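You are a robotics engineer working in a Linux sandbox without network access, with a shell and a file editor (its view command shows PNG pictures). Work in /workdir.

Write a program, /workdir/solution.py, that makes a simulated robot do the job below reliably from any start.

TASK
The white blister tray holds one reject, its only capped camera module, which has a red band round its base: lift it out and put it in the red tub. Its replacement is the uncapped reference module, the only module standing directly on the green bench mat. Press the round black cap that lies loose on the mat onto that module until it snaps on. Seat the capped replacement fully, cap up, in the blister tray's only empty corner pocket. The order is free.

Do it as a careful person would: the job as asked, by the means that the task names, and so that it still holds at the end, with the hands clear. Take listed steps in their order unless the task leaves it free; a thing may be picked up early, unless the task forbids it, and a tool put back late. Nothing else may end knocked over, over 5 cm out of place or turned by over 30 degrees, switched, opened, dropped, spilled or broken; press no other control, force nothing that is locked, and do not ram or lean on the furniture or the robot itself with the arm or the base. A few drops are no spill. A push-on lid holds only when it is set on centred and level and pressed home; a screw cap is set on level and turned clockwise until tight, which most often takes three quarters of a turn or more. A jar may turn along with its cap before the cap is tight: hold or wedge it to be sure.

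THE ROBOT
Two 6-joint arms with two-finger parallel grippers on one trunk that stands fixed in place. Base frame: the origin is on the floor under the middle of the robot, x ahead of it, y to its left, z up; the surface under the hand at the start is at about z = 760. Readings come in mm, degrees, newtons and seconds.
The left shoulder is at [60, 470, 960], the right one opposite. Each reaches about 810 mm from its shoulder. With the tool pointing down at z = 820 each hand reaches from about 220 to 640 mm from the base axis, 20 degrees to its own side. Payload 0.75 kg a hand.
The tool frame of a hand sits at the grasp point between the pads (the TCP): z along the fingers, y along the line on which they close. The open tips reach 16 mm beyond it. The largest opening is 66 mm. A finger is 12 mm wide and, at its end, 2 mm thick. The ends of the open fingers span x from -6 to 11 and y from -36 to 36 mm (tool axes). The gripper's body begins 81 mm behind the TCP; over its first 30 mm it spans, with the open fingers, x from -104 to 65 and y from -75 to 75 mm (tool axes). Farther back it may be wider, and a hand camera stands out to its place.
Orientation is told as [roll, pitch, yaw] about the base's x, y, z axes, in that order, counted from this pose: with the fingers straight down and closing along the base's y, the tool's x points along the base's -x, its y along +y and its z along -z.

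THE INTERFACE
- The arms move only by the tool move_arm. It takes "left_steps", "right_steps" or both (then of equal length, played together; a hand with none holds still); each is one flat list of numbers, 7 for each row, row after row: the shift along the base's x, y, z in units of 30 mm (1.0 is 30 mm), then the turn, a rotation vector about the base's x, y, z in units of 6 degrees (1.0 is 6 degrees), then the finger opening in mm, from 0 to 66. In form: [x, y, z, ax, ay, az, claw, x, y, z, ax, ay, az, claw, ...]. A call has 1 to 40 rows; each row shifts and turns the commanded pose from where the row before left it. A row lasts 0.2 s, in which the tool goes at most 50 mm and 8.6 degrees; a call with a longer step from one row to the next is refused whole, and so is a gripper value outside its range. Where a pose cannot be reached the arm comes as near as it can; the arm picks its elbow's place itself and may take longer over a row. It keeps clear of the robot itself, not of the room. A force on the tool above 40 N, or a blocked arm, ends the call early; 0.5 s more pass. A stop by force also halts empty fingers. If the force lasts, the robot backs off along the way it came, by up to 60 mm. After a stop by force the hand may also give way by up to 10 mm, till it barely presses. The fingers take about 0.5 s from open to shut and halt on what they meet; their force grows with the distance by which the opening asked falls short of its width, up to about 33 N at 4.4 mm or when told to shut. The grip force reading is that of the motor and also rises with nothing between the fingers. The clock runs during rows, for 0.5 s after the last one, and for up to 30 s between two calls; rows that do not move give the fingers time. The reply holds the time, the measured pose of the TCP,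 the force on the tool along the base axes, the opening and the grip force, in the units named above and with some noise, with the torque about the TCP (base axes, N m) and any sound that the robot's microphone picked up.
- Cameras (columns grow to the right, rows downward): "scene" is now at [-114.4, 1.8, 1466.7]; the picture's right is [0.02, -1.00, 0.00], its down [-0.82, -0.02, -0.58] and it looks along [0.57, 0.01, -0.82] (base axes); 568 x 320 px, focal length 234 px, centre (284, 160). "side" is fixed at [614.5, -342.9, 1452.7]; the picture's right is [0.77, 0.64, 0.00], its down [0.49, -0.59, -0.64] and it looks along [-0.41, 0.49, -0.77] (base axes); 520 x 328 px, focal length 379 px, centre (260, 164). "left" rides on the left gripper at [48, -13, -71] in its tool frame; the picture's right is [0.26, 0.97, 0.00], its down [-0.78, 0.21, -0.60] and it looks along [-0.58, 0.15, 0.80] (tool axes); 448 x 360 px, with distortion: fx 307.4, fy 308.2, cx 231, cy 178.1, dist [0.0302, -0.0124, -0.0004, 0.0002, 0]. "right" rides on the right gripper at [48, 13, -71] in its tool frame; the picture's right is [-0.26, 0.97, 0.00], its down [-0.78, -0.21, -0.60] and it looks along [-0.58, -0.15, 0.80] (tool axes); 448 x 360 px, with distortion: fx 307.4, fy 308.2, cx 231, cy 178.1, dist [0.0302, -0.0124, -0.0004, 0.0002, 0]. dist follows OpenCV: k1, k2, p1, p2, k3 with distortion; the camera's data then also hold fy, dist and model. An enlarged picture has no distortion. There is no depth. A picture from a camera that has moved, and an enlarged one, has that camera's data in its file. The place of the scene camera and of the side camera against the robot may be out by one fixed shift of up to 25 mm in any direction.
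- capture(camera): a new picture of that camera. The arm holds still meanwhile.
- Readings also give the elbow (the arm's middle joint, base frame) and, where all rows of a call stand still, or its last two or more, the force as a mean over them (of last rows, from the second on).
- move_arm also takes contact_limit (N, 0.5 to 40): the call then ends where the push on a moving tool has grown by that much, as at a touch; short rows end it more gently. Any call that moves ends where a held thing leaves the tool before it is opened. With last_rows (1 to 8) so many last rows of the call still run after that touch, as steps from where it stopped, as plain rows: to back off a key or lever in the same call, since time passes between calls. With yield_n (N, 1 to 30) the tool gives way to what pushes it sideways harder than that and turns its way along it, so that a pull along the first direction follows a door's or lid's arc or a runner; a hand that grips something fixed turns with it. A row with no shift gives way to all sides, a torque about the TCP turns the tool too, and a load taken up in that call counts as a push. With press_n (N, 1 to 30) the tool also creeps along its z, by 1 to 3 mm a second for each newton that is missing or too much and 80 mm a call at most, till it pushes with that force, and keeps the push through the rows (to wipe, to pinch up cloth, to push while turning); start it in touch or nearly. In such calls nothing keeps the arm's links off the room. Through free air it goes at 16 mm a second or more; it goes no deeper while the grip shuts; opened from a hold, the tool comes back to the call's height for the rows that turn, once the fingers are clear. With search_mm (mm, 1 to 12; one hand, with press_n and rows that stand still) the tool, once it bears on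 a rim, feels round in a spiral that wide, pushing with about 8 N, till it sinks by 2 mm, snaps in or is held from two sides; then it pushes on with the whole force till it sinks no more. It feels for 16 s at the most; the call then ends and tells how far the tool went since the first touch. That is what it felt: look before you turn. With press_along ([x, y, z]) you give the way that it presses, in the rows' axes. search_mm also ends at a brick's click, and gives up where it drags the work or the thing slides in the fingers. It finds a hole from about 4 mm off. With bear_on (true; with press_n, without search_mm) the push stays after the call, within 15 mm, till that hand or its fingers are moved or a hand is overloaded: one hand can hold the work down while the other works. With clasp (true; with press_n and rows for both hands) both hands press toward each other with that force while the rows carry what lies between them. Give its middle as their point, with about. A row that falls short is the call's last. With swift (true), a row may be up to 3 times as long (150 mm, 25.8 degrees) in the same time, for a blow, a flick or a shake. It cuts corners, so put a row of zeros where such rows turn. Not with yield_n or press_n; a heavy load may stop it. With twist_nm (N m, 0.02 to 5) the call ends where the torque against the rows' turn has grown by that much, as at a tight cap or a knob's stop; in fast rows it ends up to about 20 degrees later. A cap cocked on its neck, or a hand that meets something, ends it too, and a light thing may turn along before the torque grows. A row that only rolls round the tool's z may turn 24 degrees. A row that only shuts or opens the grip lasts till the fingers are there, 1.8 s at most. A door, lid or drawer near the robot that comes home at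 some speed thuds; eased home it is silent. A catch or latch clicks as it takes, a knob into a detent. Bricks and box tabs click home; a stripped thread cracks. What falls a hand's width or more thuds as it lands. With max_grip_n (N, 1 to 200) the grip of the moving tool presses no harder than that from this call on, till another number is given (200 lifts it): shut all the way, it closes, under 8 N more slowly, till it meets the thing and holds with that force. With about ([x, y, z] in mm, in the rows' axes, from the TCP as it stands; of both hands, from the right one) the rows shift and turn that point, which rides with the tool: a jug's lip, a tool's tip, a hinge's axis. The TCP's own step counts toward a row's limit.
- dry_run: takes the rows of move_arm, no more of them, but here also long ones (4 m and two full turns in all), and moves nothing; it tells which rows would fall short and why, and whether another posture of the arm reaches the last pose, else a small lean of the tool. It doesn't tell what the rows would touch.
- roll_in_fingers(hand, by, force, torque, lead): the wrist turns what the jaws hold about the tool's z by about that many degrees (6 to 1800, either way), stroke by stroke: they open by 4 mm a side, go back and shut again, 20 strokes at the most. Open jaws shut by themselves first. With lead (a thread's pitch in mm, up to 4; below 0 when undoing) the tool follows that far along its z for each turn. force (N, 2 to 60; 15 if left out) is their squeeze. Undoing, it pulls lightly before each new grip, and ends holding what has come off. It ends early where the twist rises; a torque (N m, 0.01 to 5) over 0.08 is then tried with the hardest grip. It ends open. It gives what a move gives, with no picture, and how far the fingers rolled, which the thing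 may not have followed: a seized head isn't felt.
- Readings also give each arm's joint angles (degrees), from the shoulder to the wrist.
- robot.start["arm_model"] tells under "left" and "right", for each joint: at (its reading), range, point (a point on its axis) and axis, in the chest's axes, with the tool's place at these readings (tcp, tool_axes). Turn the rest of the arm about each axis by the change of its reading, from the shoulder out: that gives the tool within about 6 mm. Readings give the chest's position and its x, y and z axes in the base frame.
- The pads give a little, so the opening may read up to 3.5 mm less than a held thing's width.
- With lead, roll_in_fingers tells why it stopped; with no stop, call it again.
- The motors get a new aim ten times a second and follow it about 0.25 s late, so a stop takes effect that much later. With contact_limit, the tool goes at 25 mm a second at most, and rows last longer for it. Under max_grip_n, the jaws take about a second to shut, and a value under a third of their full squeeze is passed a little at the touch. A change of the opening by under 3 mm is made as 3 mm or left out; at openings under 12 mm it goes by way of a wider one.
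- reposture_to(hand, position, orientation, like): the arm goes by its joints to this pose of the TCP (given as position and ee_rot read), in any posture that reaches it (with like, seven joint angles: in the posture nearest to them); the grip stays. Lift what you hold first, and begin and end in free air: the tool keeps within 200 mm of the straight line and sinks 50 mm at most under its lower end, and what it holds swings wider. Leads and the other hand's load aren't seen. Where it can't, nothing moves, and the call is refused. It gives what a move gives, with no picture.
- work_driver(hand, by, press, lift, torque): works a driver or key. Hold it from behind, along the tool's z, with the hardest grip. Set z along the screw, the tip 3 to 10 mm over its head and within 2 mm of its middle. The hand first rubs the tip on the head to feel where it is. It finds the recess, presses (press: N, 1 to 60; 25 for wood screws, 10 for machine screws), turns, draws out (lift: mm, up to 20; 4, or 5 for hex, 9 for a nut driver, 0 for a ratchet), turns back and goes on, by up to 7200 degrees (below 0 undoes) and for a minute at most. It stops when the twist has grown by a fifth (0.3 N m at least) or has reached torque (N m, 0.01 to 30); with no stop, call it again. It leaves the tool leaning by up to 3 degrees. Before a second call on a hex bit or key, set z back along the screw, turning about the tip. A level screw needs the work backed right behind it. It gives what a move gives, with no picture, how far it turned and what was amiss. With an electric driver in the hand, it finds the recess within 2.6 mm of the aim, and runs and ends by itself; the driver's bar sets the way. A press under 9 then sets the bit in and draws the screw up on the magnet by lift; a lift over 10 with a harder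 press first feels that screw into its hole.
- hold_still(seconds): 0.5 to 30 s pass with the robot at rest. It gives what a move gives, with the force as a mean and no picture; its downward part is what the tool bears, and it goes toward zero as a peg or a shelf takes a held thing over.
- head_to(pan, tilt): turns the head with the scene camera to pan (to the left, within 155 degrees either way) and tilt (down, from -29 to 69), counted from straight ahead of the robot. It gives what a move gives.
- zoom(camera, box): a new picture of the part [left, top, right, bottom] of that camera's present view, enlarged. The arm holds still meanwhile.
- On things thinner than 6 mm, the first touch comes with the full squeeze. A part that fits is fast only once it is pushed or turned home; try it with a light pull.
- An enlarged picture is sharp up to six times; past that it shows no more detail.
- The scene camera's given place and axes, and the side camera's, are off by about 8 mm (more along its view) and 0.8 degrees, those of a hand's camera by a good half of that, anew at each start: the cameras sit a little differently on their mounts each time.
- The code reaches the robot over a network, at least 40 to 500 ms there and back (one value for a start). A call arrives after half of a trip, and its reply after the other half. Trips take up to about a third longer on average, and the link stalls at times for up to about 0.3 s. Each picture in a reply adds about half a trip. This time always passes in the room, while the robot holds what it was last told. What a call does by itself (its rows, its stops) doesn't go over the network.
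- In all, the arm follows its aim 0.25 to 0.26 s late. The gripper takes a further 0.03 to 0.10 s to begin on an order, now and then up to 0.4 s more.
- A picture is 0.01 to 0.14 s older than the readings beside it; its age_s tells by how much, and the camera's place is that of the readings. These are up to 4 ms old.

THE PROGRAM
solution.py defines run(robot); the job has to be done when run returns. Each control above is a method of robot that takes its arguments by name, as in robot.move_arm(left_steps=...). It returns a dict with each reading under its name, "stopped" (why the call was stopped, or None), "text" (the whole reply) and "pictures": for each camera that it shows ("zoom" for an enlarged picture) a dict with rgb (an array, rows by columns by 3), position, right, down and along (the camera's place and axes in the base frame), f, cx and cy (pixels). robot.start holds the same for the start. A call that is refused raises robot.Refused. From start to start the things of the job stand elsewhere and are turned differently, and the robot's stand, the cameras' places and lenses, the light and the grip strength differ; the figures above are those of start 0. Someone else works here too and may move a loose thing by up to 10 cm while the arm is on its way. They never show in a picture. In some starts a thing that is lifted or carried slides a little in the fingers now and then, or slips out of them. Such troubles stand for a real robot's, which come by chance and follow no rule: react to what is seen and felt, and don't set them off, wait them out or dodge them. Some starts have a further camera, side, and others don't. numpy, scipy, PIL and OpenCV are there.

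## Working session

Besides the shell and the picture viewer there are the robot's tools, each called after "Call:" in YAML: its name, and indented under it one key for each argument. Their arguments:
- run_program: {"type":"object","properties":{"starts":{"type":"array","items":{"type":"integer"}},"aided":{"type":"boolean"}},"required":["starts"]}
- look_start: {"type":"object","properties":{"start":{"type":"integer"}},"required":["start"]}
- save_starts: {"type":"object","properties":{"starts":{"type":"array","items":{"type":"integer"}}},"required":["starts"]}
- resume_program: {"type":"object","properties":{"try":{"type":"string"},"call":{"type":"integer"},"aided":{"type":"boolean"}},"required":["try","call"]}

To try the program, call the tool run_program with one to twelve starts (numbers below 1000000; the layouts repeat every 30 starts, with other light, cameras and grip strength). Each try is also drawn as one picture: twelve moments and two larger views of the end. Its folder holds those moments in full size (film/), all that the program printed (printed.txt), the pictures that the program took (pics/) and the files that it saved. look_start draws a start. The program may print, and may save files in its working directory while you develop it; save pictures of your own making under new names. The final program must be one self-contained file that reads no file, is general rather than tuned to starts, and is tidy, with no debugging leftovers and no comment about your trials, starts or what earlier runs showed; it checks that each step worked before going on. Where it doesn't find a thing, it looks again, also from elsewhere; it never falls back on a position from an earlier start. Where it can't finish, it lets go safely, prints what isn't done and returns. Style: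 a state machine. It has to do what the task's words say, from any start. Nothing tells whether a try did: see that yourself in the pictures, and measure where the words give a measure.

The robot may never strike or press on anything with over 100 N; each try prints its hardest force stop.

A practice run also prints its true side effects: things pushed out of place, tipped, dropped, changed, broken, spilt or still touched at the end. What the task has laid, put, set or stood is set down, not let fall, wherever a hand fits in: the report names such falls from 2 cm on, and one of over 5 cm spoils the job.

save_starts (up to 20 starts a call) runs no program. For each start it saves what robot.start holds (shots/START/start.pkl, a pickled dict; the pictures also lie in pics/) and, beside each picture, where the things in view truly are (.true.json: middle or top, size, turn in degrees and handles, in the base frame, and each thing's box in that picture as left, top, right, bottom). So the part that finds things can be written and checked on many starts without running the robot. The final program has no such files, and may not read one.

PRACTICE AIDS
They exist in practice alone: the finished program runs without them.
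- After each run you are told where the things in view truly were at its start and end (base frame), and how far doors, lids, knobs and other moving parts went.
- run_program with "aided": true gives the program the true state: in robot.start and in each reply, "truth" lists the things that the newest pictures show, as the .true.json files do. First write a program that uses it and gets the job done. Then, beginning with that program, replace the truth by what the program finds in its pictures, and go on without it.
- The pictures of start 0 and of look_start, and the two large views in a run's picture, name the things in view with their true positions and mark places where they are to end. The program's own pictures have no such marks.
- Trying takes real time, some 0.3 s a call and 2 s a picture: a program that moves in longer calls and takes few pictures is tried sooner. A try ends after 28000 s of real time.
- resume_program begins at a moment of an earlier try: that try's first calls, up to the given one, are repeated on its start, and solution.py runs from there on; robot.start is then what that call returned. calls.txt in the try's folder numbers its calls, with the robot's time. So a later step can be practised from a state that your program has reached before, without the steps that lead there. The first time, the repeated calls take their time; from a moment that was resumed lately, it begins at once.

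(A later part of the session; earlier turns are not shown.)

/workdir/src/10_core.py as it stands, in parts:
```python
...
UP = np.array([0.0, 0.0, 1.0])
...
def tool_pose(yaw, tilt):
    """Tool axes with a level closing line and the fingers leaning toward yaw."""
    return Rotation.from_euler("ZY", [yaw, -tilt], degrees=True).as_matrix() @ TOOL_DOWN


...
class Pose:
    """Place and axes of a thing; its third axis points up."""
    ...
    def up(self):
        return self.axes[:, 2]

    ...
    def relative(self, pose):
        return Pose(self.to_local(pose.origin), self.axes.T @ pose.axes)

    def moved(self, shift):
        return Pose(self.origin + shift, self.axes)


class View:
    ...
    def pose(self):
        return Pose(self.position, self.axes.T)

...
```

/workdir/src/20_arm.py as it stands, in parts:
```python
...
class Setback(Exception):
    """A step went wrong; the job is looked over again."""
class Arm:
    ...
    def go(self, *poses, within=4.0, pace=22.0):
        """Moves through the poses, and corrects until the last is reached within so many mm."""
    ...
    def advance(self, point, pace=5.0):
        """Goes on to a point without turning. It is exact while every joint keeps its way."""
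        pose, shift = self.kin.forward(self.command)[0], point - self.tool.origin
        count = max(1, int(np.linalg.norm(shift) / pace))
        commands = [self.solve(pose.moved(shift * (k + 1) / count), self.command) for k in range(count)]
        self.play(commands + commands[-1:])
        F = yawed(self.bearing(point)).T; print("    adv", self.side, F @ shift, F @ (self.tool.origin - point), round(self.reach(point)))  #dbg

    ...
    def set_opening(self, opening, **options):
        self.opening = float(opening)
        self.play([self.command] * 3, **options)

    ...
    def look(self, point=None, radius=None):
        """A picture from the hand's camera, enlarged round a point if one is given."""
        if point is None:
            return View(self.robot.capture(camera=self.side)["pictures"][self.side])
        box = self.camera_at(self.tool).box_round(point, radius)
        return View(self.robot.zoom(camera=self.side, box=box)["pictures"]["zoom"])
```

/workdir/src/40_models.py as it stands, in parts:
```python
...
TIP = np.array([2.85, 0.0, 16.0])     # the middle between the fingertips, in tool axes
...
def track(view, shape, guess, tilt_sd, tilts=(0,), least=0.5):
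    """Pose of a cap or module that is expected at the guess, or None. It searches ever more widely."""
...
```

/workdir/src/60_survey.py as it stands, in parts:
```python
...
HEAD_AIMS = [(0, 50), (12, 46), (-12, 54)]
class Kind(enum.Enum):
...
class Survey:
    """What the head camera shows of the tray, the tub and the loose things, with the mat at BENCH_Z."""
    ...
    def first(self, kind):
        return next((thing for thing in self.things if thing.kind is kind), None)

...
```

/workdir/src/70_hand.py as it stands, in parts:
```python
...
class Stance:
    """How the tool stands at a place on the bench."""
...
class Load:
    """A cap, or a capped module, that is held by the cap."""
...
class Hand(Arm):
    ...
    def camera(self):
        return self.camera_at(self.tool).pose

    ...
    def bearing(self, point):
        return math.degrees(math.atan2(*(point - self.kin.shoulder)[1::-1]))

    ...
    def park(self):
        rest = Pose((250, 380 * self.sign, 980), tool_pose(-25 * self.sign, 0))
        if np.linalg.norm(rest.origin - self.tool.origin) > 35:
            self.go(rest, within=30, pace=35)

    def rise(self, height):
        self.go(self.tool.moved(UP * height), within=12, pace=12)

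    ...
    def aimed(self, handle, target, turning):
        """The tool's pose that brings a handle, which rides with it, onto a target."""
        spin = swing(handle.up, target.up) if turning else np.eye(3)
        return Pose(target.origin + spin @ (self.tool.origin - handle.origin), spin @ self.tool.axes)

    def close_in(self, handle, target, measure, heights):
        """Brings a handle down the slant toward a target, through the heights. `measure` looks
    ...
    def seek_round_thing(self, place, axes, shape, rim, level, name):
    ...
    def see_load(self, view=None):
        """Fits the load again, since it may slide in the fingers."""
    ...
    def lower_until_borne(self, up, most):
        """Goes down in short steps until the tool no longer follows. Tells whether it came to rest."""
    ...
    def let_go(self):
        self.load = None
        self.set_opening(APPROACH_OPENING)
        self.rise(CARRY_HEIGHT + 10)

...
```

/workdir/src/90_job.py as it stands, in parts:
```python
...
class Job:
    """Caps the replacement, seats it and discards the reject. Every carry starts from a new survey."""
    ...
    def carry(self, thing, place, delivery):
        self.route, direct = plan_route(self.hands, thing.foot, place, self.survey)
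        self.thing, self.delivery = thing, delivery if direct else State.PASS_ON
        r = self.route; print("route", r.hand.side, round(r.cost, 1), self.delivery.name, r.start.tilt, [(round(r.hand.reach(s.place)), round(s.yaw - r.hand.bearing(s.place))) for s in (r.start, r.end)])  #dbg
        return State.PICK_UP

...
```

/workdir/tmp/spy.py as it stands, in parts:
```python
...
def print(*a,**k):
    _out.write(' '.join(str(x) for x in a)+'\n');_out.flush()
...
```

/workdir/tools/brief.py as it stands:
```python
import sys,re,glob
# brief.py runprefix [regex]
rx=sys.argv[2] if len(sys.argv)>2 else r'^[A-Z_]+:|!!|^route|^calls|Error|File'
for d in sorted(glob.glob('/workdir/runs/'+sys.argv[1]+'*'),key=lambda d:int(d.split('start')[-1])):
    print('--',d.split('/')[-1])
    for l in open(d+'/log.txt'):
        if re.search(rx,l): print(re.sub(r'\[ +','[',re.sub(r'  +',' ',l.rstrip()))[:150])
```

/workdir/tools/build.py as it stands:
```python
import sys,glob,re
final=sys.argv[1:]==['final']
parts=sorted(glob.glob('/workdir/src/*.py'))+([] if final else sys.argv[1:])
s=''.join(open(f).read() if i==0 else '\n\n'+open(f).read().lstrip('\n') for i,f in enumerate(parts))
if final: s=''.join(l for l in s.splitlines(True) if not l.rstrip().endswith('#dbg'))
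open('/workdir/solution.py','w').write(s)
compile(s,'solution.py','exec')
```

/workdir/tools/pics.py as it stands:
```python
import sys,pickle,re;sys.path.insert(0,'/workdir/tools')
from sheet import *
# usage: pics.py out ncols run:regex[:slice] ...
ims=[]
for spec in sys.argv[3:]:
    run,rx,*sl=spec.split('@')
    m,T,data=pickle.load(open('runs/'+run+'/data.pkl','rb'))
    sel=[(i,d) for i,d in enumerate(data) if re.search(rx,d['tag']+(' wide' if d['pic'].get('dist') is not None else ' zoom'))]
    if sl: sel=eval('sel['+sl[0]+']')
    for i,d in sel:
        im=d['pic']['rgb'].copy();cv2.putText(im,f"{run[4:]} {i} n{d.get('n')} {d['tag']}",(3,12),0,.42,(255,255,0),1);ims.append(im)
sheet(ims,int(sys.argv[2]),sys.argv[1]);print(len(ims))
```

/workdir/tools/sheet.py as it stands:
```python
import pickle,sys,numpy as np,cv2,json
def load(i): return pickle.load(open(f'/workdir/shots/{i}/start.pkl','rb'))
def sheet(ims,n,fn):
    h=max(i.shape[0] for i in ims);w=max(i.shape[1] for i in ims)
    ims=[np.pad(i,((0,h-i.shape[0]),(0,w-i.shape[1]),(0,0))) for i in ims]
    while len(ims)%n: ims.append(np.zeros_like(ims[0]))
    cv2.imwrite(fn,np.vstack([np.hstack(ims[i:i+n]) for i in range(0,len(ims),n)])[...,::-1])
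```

View /workdir/tmp/a.png

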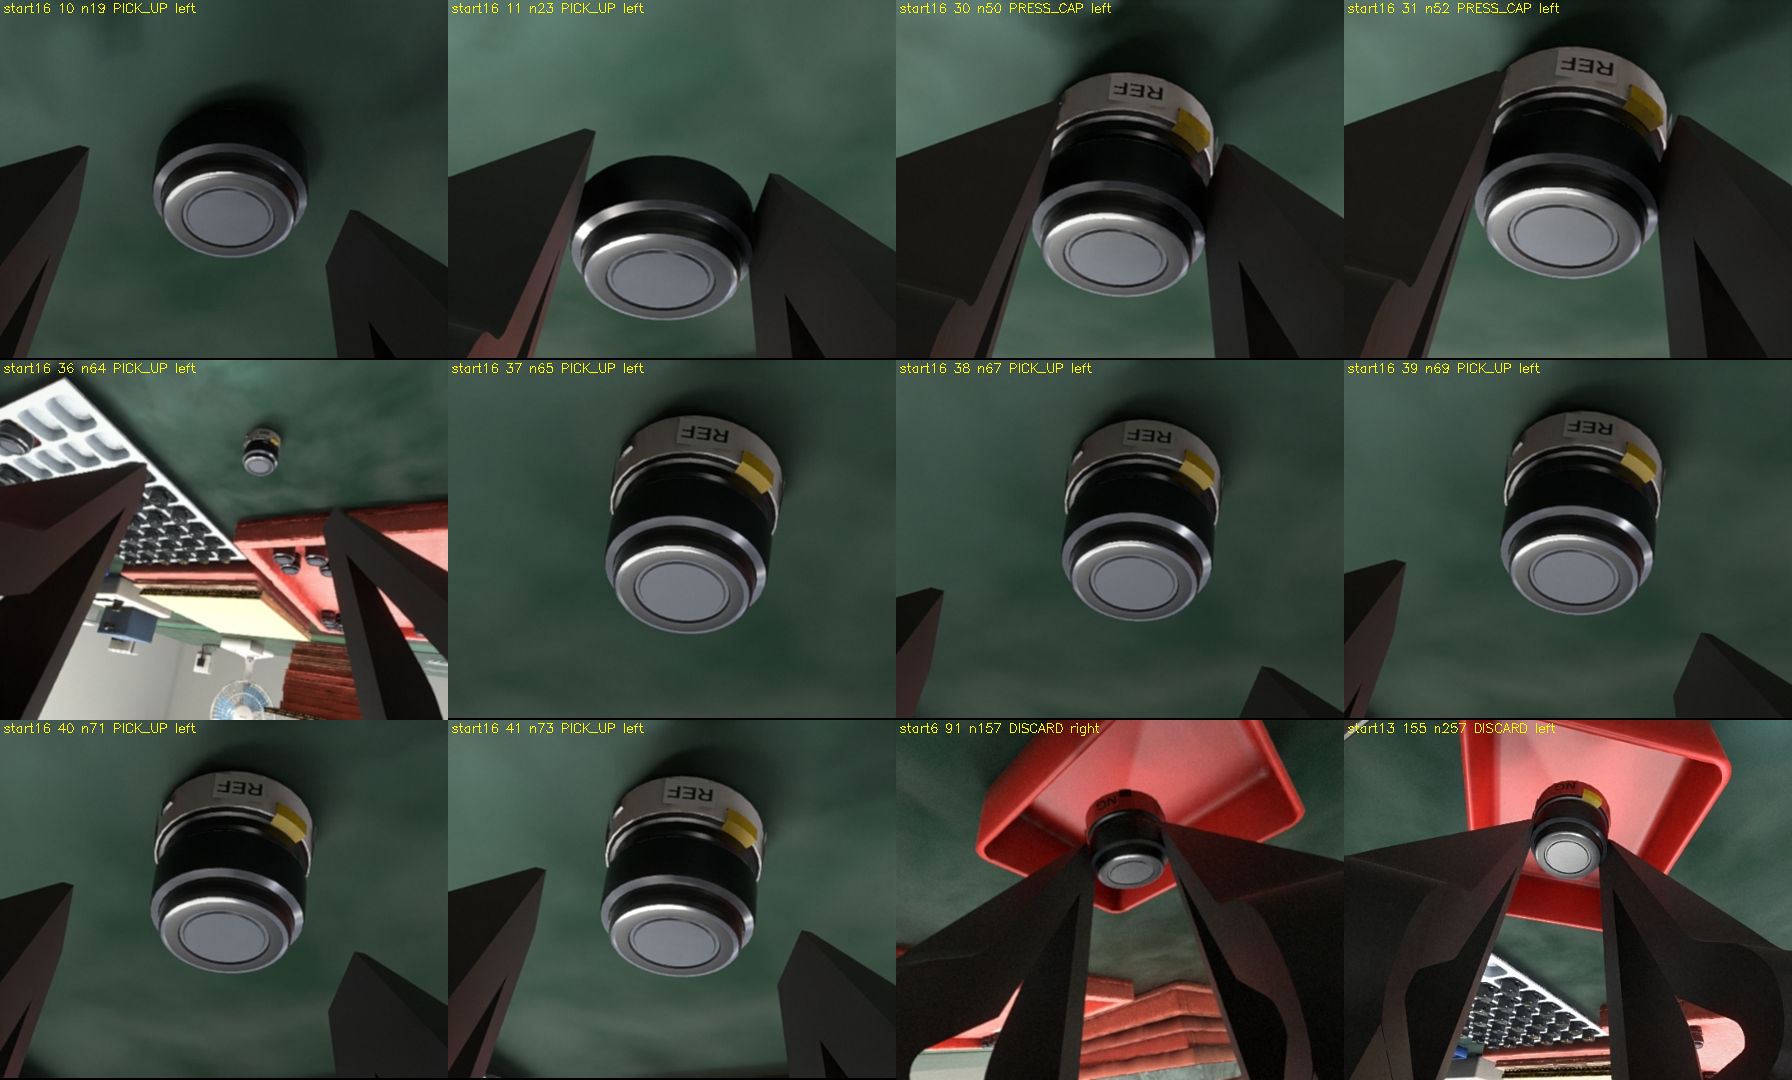

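```bash
cd /workdir && cat > tmp/expK.py <<'EOF'
def experiment(job):
    robot=job.robot
    rng=np.random.default_rng(int(abs(robot.start['left_position'][2])*100))
    hand=job.hands[0]
    def rel(p,v): 
        r=hand.fingers.relative(v.pose.relative(p));return r
    def show(r,ref): return f"({r.origin[0]:.1f},{r.origin[1]:.1f},{r.origin[2]:.1f} a{math.degrees(ref.up[0]-r.up[0]):.0f} b{math.degrees(ref.up[1]-r.up[1]):.0f})"
    where=None
    for k in range(14):
        try:
            if where is None:
                hand.load=None;hand.opening=66
                if hand.tool.origin[2]<860: hand.rise(70)
                for h in job.hands: h.park()
                job.survey=Survey(robot,HEAD_AIMS[0],job.survey)
                t=job.survey.first(Kind.CAP) or job.survey.first(Kind.CAPPED)
                if not t: print('G no cap');return
                where=t.foot
            tilt=rng.choice([8,20]);dx=rng.choice([-3,0,3]);cl=rng.choice([-1,1,2.5]);force=rng.choice([8,200])
            st=Stance(where,hand.bearing(where),tilt)
            hand.opening=66
            cap=hand.seek_round_thing(where,st.axes,cap_edges,0,np.eye(3),'cap')
            clearance=5.08*math.sin(math.radians(tilt))+cl
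            upright=tool_pose(0,tilt).T
            pinch=Pose(TIP-upright@(-dx,0,clearance),upright)
            def measure():
                nonlocal cap
                cap=track(hand.look(cap.origin+UP*4,28),cap_edges,cap,2.0)
                if cap is None: raise Setback('lost')
                return hand.camera.carry(hand.fingers).carry(pinch),cap
            hand.opening=38
            handle,cap=hand.close_in(hand.camera.carry(hand.fingers).carry(pinch),cap,measure,(20,10))
            hand.advance(hand.aimed(handle,cap,False).origin)
            _,cap=measure();ref=hand.fingers.relative(hand.camera.relative(cap));line=f"G t{tilt} dx{dx} cl{cl} f{force} pre{show(ref,ref)}"
            axes,seen=hand.tool.axes,hand.camera.relative(cap)
            hand.set_opening(0,max_grip_n=float(force));hand.set_opening(0)
            line+=f" w{hand.width} g{hand.reply['left_gripper_force']}"
            try:
                if hand.width<15: raise Setback('empty')
                hand.load=Load(seen,cap_edges,0,st,axes,cap.up)
                hand.see_load();line+=show(hand.fingers.relative(hand.load.pose),ref)
                t0=hand.tool
                hand.go(t0.moved(UP*22),within=12,pace=12)
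                hand.go(t0.moved((30,20,22)),t0.moved((-20,20,22)),t0.moved(UP*22),within=12,pace=16)
                hand.see_load();line+=' -> '+show(hand.fingers.relative(hand.load.pose),ref)+f' w{hand.width}'
                hand.advance(t0.origin+UP*9);hand.lower_until_borne(UP,20);hand.let_go()
            finally: print(line)
        except (Setback,robot.Refused) as e:
            print('G   !!',str(e)[:70]);where=None
Job.run=experiment
EOF
python3 tools/build.py tmp/expK.py tmp/spy.py
```

```text
(no output)
```

Call:
run_program:
  starts: [0,2,4,10,17]
  aided: true

```text
start 0: the program ran to its end; ended at 558 s after 375 calls; force stops 0; side effects: none; picture: runs/021_start0/film.png
truly, at the start (base frame, mm): red-banded reject module middle [432.0, -153.0, 771.0], turned -90.0 degrees; reject tub middle [326.0, 44.0, 777.0], turned -179.0 degrees; reference module middle [406.0, 35.0, 770.0], turned -52.0 degrees; fourth end pocket top [432.0, -86.0, 761.0], turned 90.0 degrees; round cap middle [432.0, -153.0, 778.0], turned -90.0 degrees; camera module middle [432.0, -220.0, 771.0], turned 90.0 degrees; camera module middle [431.0, -254.0, 771.0], turned 89.0 degrees; camera module middle [466.0, -221.0, 771.0], turned 88.0 degrees; camera module middle [500.0, -120.0, 771.0], turned 90.0 degrees; camera module middle [500.0, -154.0, 771.0], turned 88.0 degrees; camera module middle [499.0, -86.0, 771.0], turned 91.0 degrees; camera module middle [499.0, -187.0, 771.0], turned 98.0 degrees; camera module middle [466.0, -254.0, 771.0], turned 85.0 degrees; camera module middle [500.0, -221.0, 771.0], turned 93.0 degrees; round cap middle [470.0, 130.0, 766.0], turned -90.0 degrees; camera module middle [533.0, -154.0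, 771.0], turned 95.0 degrees
truly, at the end (base frame, mm): red-banded reject module middle [432.0, -153.0, 771.0], turned -90.0 degrees; reject tub middle [326.0, 44.0, 777.0], turned -179.0 degrees; reference module middle [406.0, 35.0, 770.0], turned -52.0 degrees; fourth end pocket top [432.0, -86.0, 761.0], turned 90.0 degrees; round cap middle [507.0, 89.0, 766.0], turned -84.0 degrees; round cap middle [664.0, 34.0, 785.0], turned -150.0 degrees; camera module middle [664.0, 34.0, 778.0], turned -150.0 degrees; round cap middle [657.0, -1.0, 785.0], turned 80.0 degrees; camera module middle [499.0, -86.0, 771.0], turned 91.0 degrees; camera module middle [657.0, -1.0, 778.0], turned 80.0 degrees; camera module middle [533.0, -86.0, 771.0], turned 89.0 degrees; camera module middle [567.0, -86.0, 771.0], turned 85.0 degrees; round cap middle [698.0, 42.0, 785.0], turned -145.0 degrees; camera module middle [698.0, 42.0, 778.0], turned -145.0 degrees; camera module middle [601.0, -86.0, 771.0], turned 96.0 degrees; round cap middle [689.0, -3.0, 785.0], turned -140.0 degrees

start 2: the program ran to its end; ended at 436 s after 371 calls; force stops 0; side effects: none; picture: runs/021_start2/film.png
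truly, at the start (base frame, mm): red-banded reject module middle [482.0, -203.0, 771.0], turned -90.0 degrees; reject tub middle [369.0, -6.0, 777.0], turned 95.0 degrees; reference module middle [496.0, 7.0, 770.0], turned 145.0 degrees; fourth end pocket top [482.0, -136.0, 761.0], turned 90.0 degrees; round cap middle [482.0, -203.0, 778.0], turned -90.0 degrees; camera module middle [482.0, -270.0, 771.0], turned 90.0 degrees; camera module middle [481.0, -305.0, 771.0], turned 89.0 degrees; camera module middle [516.0, -271.0, 771.0], turned 88.0 degrees; camera module middle [516.0, -304.0, 771.0], turned 85.0 degrees; camera module middle [549.0, -237.0, 771.0], turned 98.0 degrees; camera module middle [550.0, -271.0, 771.0], turned 93.0 degrees; camera module middle [550.0, -305.0, 771.0], turned 97.0 degrees; camera module middle [550.0, -204.0, 771.0], turned 88.0 degrees; camera module middle [550.0, -170.0, 771.0], turned 90.0 degrees; camera module middle [583.0, -237.0, 771.0], turned 98.0 degrees; camera module middle [584.0, -271.0, 771.0], turned 90.0 degrees
truly, at the end (base frame, mm): red-banded reject module middle [482.0, -203.0, 771.0], turned -90.0 degrees; reject tub middle [369.0, -6.0, 777.0], turned 95.0 degrees; reference module middle [496.0, 7.0, 770.0], turned 145.0 degrees; fourth end pocket top [482.0, -136.0, 761.0], turned 90.0 degrees; round cap middle [541.0, 93.0, 766.0], turned -84.0 degrees; round cap middle [714.0, -16.0, 785.0], turned -150.0 degrees; camera module middle [714.0, -16.0, 778.0], turned -150.0 degrees; round cap middle [707.0, -51.0, 785.0], turned 80.0 degrees; camera module middle [707.0, -51.0, 778.0], turned 80.0 degrees; round cap middle [748.0, -8.0, 785.0], turned -145.0 degrees; camera module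 middle [748.0, -8.0, 778.0], turned -145.0 degrees; camera module middle [549.0, -136.0, 771.0], turned 91.0 degrees; camera module middle [583.0, -136.0, 771.0], turned 89.0 degrees; round cap middle [739.0, -53.0, 785.0], turned -140.0 degrees; camera module middle [617.0, -136.0, 771.0], turned 85.0 degrees; camera module middle [739.0, -53.0, 778.0], turned -140.0 degrees

start 4: the program ran to its end; ended at 33 s after 36 calls; force stops 1, the hardest at 40 N; side effects: none; picture: runs/021_start4/film.png
truly, at the start (base frame, mm): red-banded reject module middle [382.0, -103.0, 771.0], turned -90.0 degrees; reject tub middle [354.0, 84.0, 777.0], turned 145.0 degrees; reference module middle [488.0, 40.0, 770.0], turned -142.0 degrees; fourth end pocket top [382.0, -36.0, 761.0], turned 90.0 degrees; round cap middle [382.0, -103.0, 778.0], turned -90.0 degrees; camera module middle [382.0, -170.0, 771.0], turned 90.0 degrees; camera module middle [416.0, -171.0, 771.0], turned 88.0 degrees; camera module middle [381.0, -205.0, 771.0], turned 89.0 degrees; camera module middle [450.0, -104.0, 771.0], turned 88.0 degrees; camera module middle [449.0, -137.0, 771.0], turned 98.0 degrees; camera module middle [416.0, -204.0, 771.0], turned 85.0 degrees; camera module middle [450.0, -70.0, 771.0], turned 90.0 degrees; camera module middle [450.0, -171.0, 771.0], turned 93.0 degrees; camera module middle [449.0, -36.0, 771.0], turned 91.0 degrees; camera module middle [450.0, -205.0, 771.0], turned 97.0 degrees; camera module middle [483.0, -104.0, 771.0], turned 95.0 degrees
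truly, at the end (base frame, mm): reject tub middle [339.0, 150.0, 777.0], turned 136.0 degrees; reference module middle [488.0, 40.0, 770.0], turned -142.0 degrees; fourth end pocket top [382.0, -36.0, 761.0], turned 90.0 degrees; camera module middle [381.0, -205.0, 771.0], turned 89.0 degrees; camera module middle [416.0, -204.0, 771.0], turned 85.0 degrees; camera module middle [382.0, -170.0, 771.0], turned 90.0 degrees; round cap middle [420.0, 180.0, 766.0], turned -90.0 degrees; camera module middle [450.0, -205.0, 771.0], turned 97.0 degrees; camera module middle [416.0, -171.0, 771.0], turned 88.0 degrees; camera module middle [450.0, -171.0, 771.0], turned 93.0 degrees; camera module middle [483.0, -204.0, 771.0], turned 86.0 degrees; round cap middle [382.0, -103.0, 778.0], turned -90.0 degrees; camera module middle [484.0, -171.0, 771.0], turned 90.0 degrees; camera module middle [449.0, -137.0, 771.0], turned 98.0 degrees; camera module middle [517.0, -204.0, 771.0], turned 91.0 degrees; camera module middle [483.0, -137.0, 771.0], turned 98.0 degrees

start 10: the program ran to its end; ended at 418 s after 384 calls; force stops 0; side effects: none; picture: runs/021_start10/film.png
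truly, at the start (base frame, mm): red-banded reject module middle [382.0, -103.0, 771.0], turned -90.0 degrees; reject tub middle [335.0, 94.0, 777.0], turned -175.0 degrees; reference module middle [469.0, 133.0, 770.0], turned -152.0 degrees; fourth end pocket top [382.0, -36.0, 761.0], turned 90.0 degrees; camera module middle [382.0, -170.0, 771.0], turned 90.0 degrees; round cap middle [382.0, -103.0, 778.0], turned -90.0 degrees; camera module middle [381.0, -205.0, 771.0], turned 89.0 degrees; camera module middle [416.0, -171.0, 771.0], turned 88.0 degrees; camera module middle [416.0, -204.0, 771.0], turned 85.0 degrees; camera module middle [450.0, -171.0, 771.0], turned 93.0 degrees; camera module middle [450.0, -205.0, 771.0], turned 97.0 degrees; camera module middle [449.0, -137.0, 771.0], turned 98.0 degrees; camera module middle [450.0, -104.0, 771.0], turned 88.0 degrees; camera module middle [484.0, -171.0, 771.0], turned 90.0 degrees; camera module middle [483.0, -204.0, 771.0], turned 86.0 degrees; camera module middle [483.0, -137.0, 771.0], turned 98.0 degrees
truly, at the end (base frame, mm): reject tub middle [335.0, 94.0, 777.0], turned -175.0 degrees; reference module middle [523.0, 184.0, 770.0], turned -141.0 degrees; fourth end pocket top [382.0, -36.0, 761.0], turned 90.0 degrees; round cap middle [461.0, 166.0, 766.0], turned -89.0 degrees; round cap middle [614.0, 84.0, 785.0], turned -150.0 degrees; camera module middle [614.0, 84.0, 778.0], turned -150.0 degrees; round cap middle [607.0, 49.0, 785.0], turned 80.0 degrees; camera module middle [607.0, 49.0, 778.0], turned 80.0 degrees; round cap middle [648.0, 92.0, 785.0], turned -145.0 degrees; camera module middle [648.0, 92.0, 778.0], turned -145.0 degrees; camera module middle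 [449.0, -36.0, 771.0], turned 91.0 degrees; camera module middle [483.0, -36.0, 771.0], turned 89.0 degrees; camera module middle [517.0, -36.0, 771.0], turned 85.0 degrees; round cap middle [639.0, 47.0, 785.0], turned -140.0 degrees; camera module middle [639.0, 47.0, 778.0], turned -140.0 degrees; camera module middle [551.0, -36.0, 771.0], turned 96.0 degrees

start 17: the program ran to its end; ended at 436 s after 388 calls; force stops 0; side effects: none; picture: runs/021_start17/film.png
truly, at the start (base frame, mm): red-banded reject module middle [382.0, -203.0, 771.0], turned -90.0 degrees; reject tub middle [289.0, -5.0, 777.0], turned -111.0 degrees; reference module middle [432.0, -56.0, 770.0], turned 175.0 degrees; fourth end pocket top [382.0, -136.0, 761.0], turned 90.0 degrees; round cap middle [420.0, 80.0, 766.0], turned -90.0 degrees; round cap middle [382.0, -203.0, 778.0], turned -90.0 degrees; camera module middle [382.0, -270.0, 771.0], turned 90.0 degrees; camera module middle [416.0, -271.0, 771.0], turned 88.0 degrees; camera module middle [381.0, -304.0, 771.0], turned 89.0 degrees; camera module middle [450.0, -204.0, 771.0], turned 88.0 degrees; camera module middle [450.0, -170.0, 771.0], turned 90.0 degrees; camera module middle [449.0, -237.0, 771.0], turned 98.0 degrees; camera module middle [449.0, -136.0, 771.0], turned 91.0 degrees; camera module middle [416.0, -304.0, 771.0], turned 85.0 degrees; camera module middle [450.0, -271.0, 771.0], turned 93.0 degrees; camera module middle [483.0, -204.0, 771.0], turned 95.0 degrees
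truly, at the end (base frame, mm): red-banded reject module middle [382.0, -203.0, 771.0], turned -90.0 degrees; reject tub middle [289.0, -5.0, 777.0], turned -111.0 degrees; reference module middle [432.0, -56.0, 770.0], turned 175.0 degrees; fourth end pocket top [382.0, -136.0, 761.0], turned 90.0 degrees; round cap middle [442.0, 47.0, 766.0], turned -92.0 degrees; round cap middle [614.0, -16.0, 785.0], turned -150.0 degrees; camera module middle [614.0, -16.0, 778.0], turned -150.0 degrees; camera module middle [449.0, -136.0, 771.0], turned 91.0 degrees; camera module middle [483.0, -136.0, 771.0], turned 89.0 degrees; round cap middle [607.0, -51.0, 785.0], turned 80.0 degrees; camera module middle [607.0, -51.0, 778.0], turned 80.0 degrees; camera module middle [517.0, -136.0, 771.0], turned 85.0 degrees; round cap middle [648.0, -8.0, 785.0], turned -145.0 degrees; camera module middle [648.0, -8.0, 778.0], turned -145.0 degrees; camera module middle [551.0, -136.0, 771.0], turned 96.0 degrees; camera module middle [450.0, -170.0, 771.0], turned 90.0 degrees
```

```bash
cd /workdir && python3 tools/brief.py 021 '^G|Error|File|fingers'
```

```text
-- 021_start0
left fingers 1.0 [-2.61 -1.31 3.23]
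G t8 dx-3 cl1.0 f8 pre(5.6,0.7,17.7 a0 b0) w23.8 g8.4(9.1,-0.3,16.2 a1 b-2) -> (9.2,-0.3,16.2 a1 b-2) w23.8
G t8 dx3 cl-1.0 f8 pre(0.2,-0.2,17.3 a0 b0) w23.8 g7.7(0.3,-0.2,15.1 a-3 b-1) -> (0.3,-0.2,15.1 a-3 b-1) w23.8
G t20 dx-3 cl2.5 f200 pre(7.9,0.1,20.1 a0 b0) w22.8 g33.4(9.0,-0.1,18.8 a0 b2) -> (9.0,-0.0,18.9 a0 b2) w22.8
G t20 dx-3 cl-1.0 f8 pre(7.0,-0.1,16.5 a0 b0) w24.0 g8.8(10.4,-0.6,13.7 a1 b-7) -> (10.4,-0.6,13.7 a1 b-7) w24.0
G t20 dx3 cl1.0 f8 pre(1.6,0.2,21.1 a0 b0) w23.5 g7.2(3.8,-0.2,20.2 a0 b0) -> (3.8,-0.2,20.3 a0 b0) w23.5
G t8 dx-3 cl2.5 f200 pre(7.3,-0.4,20.0 a0 b0) w23.0 g33.4(8.6,-0.5,18.9 a0 b-1) -> (8.7,-0.4,18.9 a0 b-1) w23.0
G t8 dx0 cl-1.0 f200 pre(3.8,0.3,15.7 a0 b0) w23.5 g33.0(5.0,0.2,13.5 a-0 b6) -> (5.0,0.2,13.6 a-0 b6) w23.5
G t8 dx3 cl-1.0 f200 pre(-0.5,-0.2,17.4 a0 b0) w23.0 g32.7(1.2,-0.3,16.8 a-0 b0) -> (1.1,-0.2,16.8 a-0 b0) w23.0
G t20 dx0 cl2.5 f8 pre(4.4,0.2,20.7 a0 b0) w23.5 g8.1(5.8,-0.2,19.9 a-0 b0) -> (5.8,-0.2,19.9 a-0 b0) w23.5
G t20 dx0 cl2.5 f200 pre(3.5,0.1,19.7 a0 b0) w23.0 g33.6(4.6,-0.1,18.4 a0 b1) -> (4.6,-0.1,18.4 a0 b1) w23.0
G t8 dx-3 cl-1.0 f8 pre(5.8,-0.1,15.0 a0 b0) w23.5 g8.8(9.1,-0.2,14.6 a0 b-0) -> (9.1,-0.2,14.6 a0 b-0) w23.5
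G t20 dx3 cl-1.0 f8 pre(0.8,-1.1,18.6 a0 b0) w23.5 g8.0(3.3,-0.2,17.5 a0 b0) -> (3.3,-0.2,17.5 a0 b0) w23.5
G t8 dx-3 cl1.0 f8 pre(6.4,0.6,17.6 a0 b0) w23.5 g8.9(8.4,-0.2,17.4 a0 b-0) -> (8.4,-0.2,17.4 a0 b0) w23.5
G t20 dx3 cl2.5 f8 pre(1.8,-0.3,21.6 a0 b0) w23.5 g8.2(4.9,-0.3,21.2 a0 b-0)
G !! the left arm was stopped: stopped in row 3 (left hand): the held thing
-- 021_start2
left fingers 0.99 [-5.10 -1.91 0.63]
G t20 dx0 cl-1.0 f8 pre(4.1,0.5,16.3 a0 b0) w23.7 g7.9(3.1,-0.3,15.5 a0 b-2) -> (3.1,-0.3,15.5 a0 b-2) w23.7
G t8 dx3 cl2.5 f200 pre(-2.4,-0.4,19.7 a0 b0) w23.0 g32.9(-3.1,-0.4,18.3 a0 b-1) -> (-3.1,-0.4,18.3 a0 b-1) w23.0
G t8 dx-3 cl1.0 f8 pre(4.7,0.5,17.2 a0 b0) w23.7 g9.3(4.3,0.0,16.4 a0 b1) -> (4.3,0.0,16.4 a0 b1) w23.7
G t20 dx-3 cl1.0 f200 pre(7.0,-0.9,18.2 a0 b0) w23.2 g32.9(5.4,-0.5,15.8 a-0 b-5) -> (5.4,-0.5,15.8 a-0 b-5) w23.2
G t20 dx0 cl1.0 f200 pre(3.6,-0.8,18.9 a0 b0) w23.2 g33.2(2.1,-0.5,17.0 a0 b-6) -> (2.0,-0.5,17.0 a0 b-6) w23.2
G t8 dx3 cl2.5 f8 pre(0.8,0.5,20.5 a0 b0) w23.7 g9.4(-0.1,-0.4,19.1 a0 b-3) -> (-0.1,-0.5,19.1 a0 b-3) w23.7
G t8 dx-3 cl1.0 f200 pre(6.4,-1.3,17.7 a0 b0) w23.5 g32.4(5.7,-0.6,14.3 a-1 b-7) -> (5.7,-0.6,14.3 a-1 b-7) w23.5
G t20 dx3 cl2.5 f200 pre(3.1,0.1,21.9 a0 b0) w19.3 g32.9(3.2,-0.2,23.2 a0 b-1)
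G !! the left arm was stopped: stopped in row 11 (left hand): the held thin
G t8 dx0 cl2.5 f8 pre(2.0,-0.4,20.1 a0 b0) w23.7 g9.3(1.4,-0.4,18.9 a0 b-2) -> (1.4,-0.4,19.0 a0 b-2) w23.7
G t8 dx0 cl-1.0 f200 pre(3.4,1.1,15.5 a0 b0) w23.2 g33.1(2.4,0.2,12.9 a1 b4) -> (2.4,0.2,12.9 a1 b4) w23.2
G t20 dx-3 cl1.0 f8 pre(8.6,0.6,18.8 a0 b0) w23.5 g9.4(8.1,-0.0,17.8 a-0 b0) -> (8.0,-0.0,18.0 a-0 b0) w23.7
G t8 dx-3 cl2.5 f8 pre(7.6,-1.0,19.6 a0 b0) w23.7 g8.3(7.2,-0.1,18.8 a-0 b-0) -> (7.2,-0.1,18.8 a-0 b-0) w23.7
G t20 dx-3 cl1.0 f8 pre(6.0,1.5,17.2 a0 b0) w23.8 g8.0(5.9,0.2,15.9 a1 b3) -> (5.9,0.1,15.9 a1 b3) w23.8
G t8 dx0 cl1.0 f8 pre(3.1,-0.6,17.5 a0 b0) w23.7 g5.2(3.0,-0.1,15.9 a0 b0) -> (2.9,-0.1,15.9 a0 b0) w23.7
-- 021_start4
G !! the blister tray is not in sight
G !! the blister tray is not in sight
left fingers 0.98 [5.92 -1.58 -7.79]
G !! the left arm was stopped: stopped in row 4 (left hand): the force on t
G no cap
-- 021_start10
left fingers 0.98 [-6.85 0.18 5.27]
G t20 dx0 cl2.5 f8 pre(3.5,0.2,20.1 a0 b0) w23.6 g9.4(4.3,-0.3,19.3 a0 b-1) -> (4.3,-0.3,19.3 a0 b-1) w23.6
G t20 dx0 cl-1.0 f8 pre(1.8,-0.6,17.0 a0 b0) w24.0 g6.1(2.8,-0.5,14.9 a0 b-4) -> (3.9,-0.0,16.2 a0 b3) w23.8
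G t8 dx-3 cl1.0 f200 pre(6.3,-0.1,17.1 a0 b0) w23.2 g32.8(6.7,-0.6,12.9 a-0 b-5) -> (6.7,-0.6,12.9 a-1 b-5) w23.2
G t8 dx0 cl2.5 f200 pre(1.9,-0.1,19.9 a0 b0) w23.2 g32.6(1.8,-0.7,16.7 a0 b-5) -> (1.8,-0.7,16.7 a0 b-5) w23.2
G t20 dx-3 cl-1.0 f200 pre(5.4,-0.2,15.6 a0 b0) w23.4 g32.9(4.8,-0.5,12.5 a-0 b-4) -> (4.8,-0.5,12.5 a-0 b-4) w23.2
G t20 dx3 cl1.0 f8 pre(0.0,-0.9,19.5 a0 b0) w23.6 g9.0(-0.2,-0.3,19.8 a-0 b-0) -> (-0.2,-0.3,19.8 a-0 b-0) w23.6
G t8 dx3 cl-1.0 f8 pre(-1.5,-0.6,16.4 a0 b0) w23.6 g8.6(-1.4,-0.1,15.5 a0 b1) -> (-1.4,-0.1,15.5 a0 b1) w23.6
G t8 dx0 cl2.5 f200 pre(2.9,-0.1,19.3 a0 b0) w23.4 g33.1(2.5,-0.7,15.5 a0 b-7) -> (2.5,-0.8,15.5 a0 b-7) w23.4
G t8 dx3 cl1.0 f8 pre(-0.4,0.4,18.6 a0 b0) w23.7 g8.9(-0.2,0.0,15.8 a0 b3) -> (0.6,-0.2,17.9 a5 b1) w23.6
G t20 dx-3 cl-1.0 f200 pre(6.1,-0.2,16.0 a0 b0) w23.4 g33.6(5.2,-0.6,12.9 a0 b-5) -> (5.2,-0.6,12.8 a0 b-5) w23.4
G t8 dx0 cl-1.0 f200 pre(2.4,-1.0,15.0 a0 b0) w23.2 g33.0(2.0,-0.6,11.8 a-0 b-5) -> (2.0,-0.6,11.8 a-0 b-5) w23.2
G t8 dx3 cl1.0 f200 pre(-0.1,-1.1,18.1 a0 b0) w23.1 g33.0(-0.5,0.2,17.0 a0 b5) -> (-0.5,0.2,17.0 a0 b5) w23.1
G t8 dx3 cl2.5 f8 pre(-0.9,-0.9,19.3 a0 b0) w23.7 g8.3(0.3,0.1,17.2 a0 b4) -> (0.3,0.2,17.3 a0 b4) w23.7
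G t8 dx-3 cl1.0 f200 pre(5.3,0.1,17.8 a0 b0) w23.4 g33.0(4.9,-0.6,14.8 a-0 b-5) -> (5.0,-0.6,14.8 a-0 b-5) w23.4
-- 021_start17
left fingers 0.87 [-2.05 -1.01 3.34]
G t20 dx3 cl2.5 f200 pre(0.9,-0.1,21.8 a0 b0) w21.2 g32.1(1.8,-0.2,21.5 a0 b-6) -> (1.8,-0.2,21.6 a-0 b-6) w21.2
G t8 dx3 cl-1.0 f200 pre(-1.0,-0.5,16.1 a0 b0) w23.2 g32.9(-1.3,-0.1,14.1 a0 b3) -> (-1.4,-0.1,14.1 a-0 b3) w23.2
G t8 dx0 cl2.5 f200 pre(2.6,-0.9,19.8 a0 b0) w22.9 g32.8(2.9,-0.2,19.8 a-0 b0) -> (2.9,-0.2,19.8 a0 b-0) w22.9
G t8 dx0 cl-1.0 f200 pre(2.5,0.3,16.6 a0 b0) w23.2 g33.0(2.5,-0.1,14.9 a0 b2) -> (2.5,-0.1,15.0 a0 b2) w23.2
G t20 dx3 cl1.0 f200 pre(0.7,-0.1,19.9 a0 b0) w23.2 g32.7(0.0,0.4,17.6 a0 b8) -> (0.0,0.4,17.6 a0 b8) w23.2
G t20 dx3 cl1.0 f8 pre(1.1,-0.3,20.1 a0 b0) w23.5 g8.8(1.0,0.2,19.2 a0 b4) -> (1.0,0.2,19.2 a0 b4) w23.5
G t20 dx3 cl2.5 f8 pre(1.3,-0.1,21.7 a0 b0) w20.0 g6.5(2.1,-0.2,22.7 a-1 b0) -> (2.0,-0.2,22.7 a-1 b0) w20.0
G t8 dx-3 cl2.5 f8 pre(6.2,0.8,19.3 a0 b0) w23.8 g7.7(8.9,-0.1,16.4 a3 b-0) -> (8.9,-0.1,16.4 a3 b-0) w23.8
G t20 dx0 cl1.0 f200 pre(4.0,-1.1,19.4 a0 b0) w23.2 g33.2(3.7,0.1,17.6 a0 b5) -> (3.7,0.1,17.6 a0 b5) w23.2
G t20 dx-3 cl1.0 f200 pre(5.9,-0.8,17.8 a0 b0) w23.5 g33.1(5.7,0.2,16.1 a0 b5) -> (5.7,0.1,16.1 a0 b5) w23.5
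G t20 dx-3 cl2.5 f8 pre(7.7,0.1,19.7 a0 b0) w23.5 g9.1(8.6,-0.6,17.9 a2 b-5) -> (8.6,-0.6,17.9 a2 b-5) w23.5
G t20 dx3 cl1.0 f8 pre(1.2,0.4,20.0 a0 b0) w23.5 g8.9(0.9,0.2,18.5 a0 b3) -> (0.9,0.2,18.5 a0 b3) w23.5
G t20 dx3 cl2.5 f200 pre(0.6,-0.3,21.5 a0 b0) w22.9 g32.8(-0.5,-0.0,19.9 a-0 b3) -> (-0.5,-0.0,19.9 a-0 b3) w22.9
G t8 dx0 cl-1.0 f8 pre(2.9,-0.1,16.3 a0 b0) w23.8 g9.2(4.7,-0.1,15.0 a1 b2) -> (4.7,-0.1,15.0 a1 b2) w23.8
```

```bash
cd /workdir && sed -E 's/ +/ /g' runs/021_start4/log.txt | cut -c1-140; grep -E "fingers|adv" runs/020_start16/log.txt | sed -E 's/ +/ /g' | sed -n '1,4p;9,12p'; echo; sed -E 's/ +/ /g' runs/019_start16/log.txt | tail -12 | cut -c1-140; python3 tools/pics.py tmp/a.png 4 '021_start4@scene@:4' '021_start4@left@-4:' '019_start16@left@-4:'
```

```text
G !! the blister tray is not in sight
G !! the blister tray is not in sight
 tub [ 342.50 82.50 760.00] 0.94 1.0
 identify [ 471.00 36.50 768.00] 0.38 0.76 0.79
 identify [ 405.00 176.00 768.00] 0.82 0.34 1.0
 identify [ 202.50 -308.50 768.00] 0.12 0.09 0.0
 identify [ 204.00 363.50 768.00] 0.19 0.13 0.0
survey [ 485.36 -123.99 771.00] [ 342.50 82.50 760.00] MODULE[ 472 36] CAP[ 406 176] UNCLEAR[ 202 -308] UNCLEAR[ 204 364]
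left fingers 0.98 [ 5.92 -1.58 -7.79]
 cand cap [ 411.92 184.71 768.00] [ 405.36 188.05 769.21] [ 0.04 0.04 1.00] 1.0
 adv left [ 1.85 3.86 -13.07] [ 7.20 -0.43 8.67] 447
 !! stopped 26 stopped in row 4 (left hand): the force on the tool passed its limit at 40 N (the readings are from after the stop); the comm
G !! the left arm was stopped: stopped in row 4 (left hand): the force on t
 tub [ 327.50 147.50 760.00] 0.95 1.0
 identify [ 471.00 36.50 768.00] 0.37 0.74 0.78
 identify [ 409.50 180.50 768.00] 0.59 0.27 0.0
 identify [ 202.50 -307.00 768.00] 0.13 0.13 0.0
 identify [ 204.00 363.50 768.00] 0.16 0.14 0.0
survey [ 485.40 -123.97 771.00] [ 327.50 147.50 760.00] MODULE[ 472 36] UNCLEAR[ 410 180] UNCLEAR[ 202 -307] UNCLEAR[ 204 364]
G no cap
calls 36 pics 23 cpu 7
left fingers 0.98 [-4.78 5.27 7.95]
 adv left [ 2.80 0.29 -9.33] [-1.86 -0.01 -0.57] 518
 adv left [ 6.81 1.43 -9.47] [-0.05 -0.46 1.07] 523
 adv left [ 4.96 3.01 -11.31] [-0.41 0.12 -0.59] 528
 adv left [ 4.90 2.03 -9.40] [-1.93 -0.47 -0.50] 609
 adv left [ 6.66 2.23 -9.80] [ 0.48 0.80 -0.50] 613
 adv left [ 4.42 1.53 -9.70] [-0.82 -1.20 0.20] 618
PICK_UP: the fingers shut to 0 mm, which is no cap's width

== PICK_UP t=174/6
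 cand loose cap [ 394.54 31.04 766.27] [ 394.89 29.65 758.56] [-0.01 -0.02 1.00] 1.0
 take [ 18.10 24.59 -44.16] [-0.01 -0.02 1.00] (3, 1.0)
 take [ 9.66 11.74 -31.75] [-0.01 -0.02 1.00] (3, 1.0)
 adv left [ 4.79 2.29 -11.77] [-1.54 -0.49 0.57] 538
 take [ 7.67 9.09 -20.79] [-0.01 -0.02 1.00] (3, 1.0)
 adv left [ 6.24 2.62 -10.90] [-0.13 0.26 -1.70] 542
 take [ 3.52 3.83 -8.28] [-0.01 -0.02 1.00] (3, 1.0)
 adv left [ 4.79 1.77 -8.34] [-0.68 -0.53 -0.06] 547
 !! stopped 158 stopped in row 1 (left hand): the force on the tool passed its limit at 40 N (the readings are from after the stop); the com
PICK_UP: the left arm was stopped: stopped in row 1 (left hand): the force on the tool passed its limit at 40 N (the readings are from after
calls 158 pics 74 cpu 14
12
```

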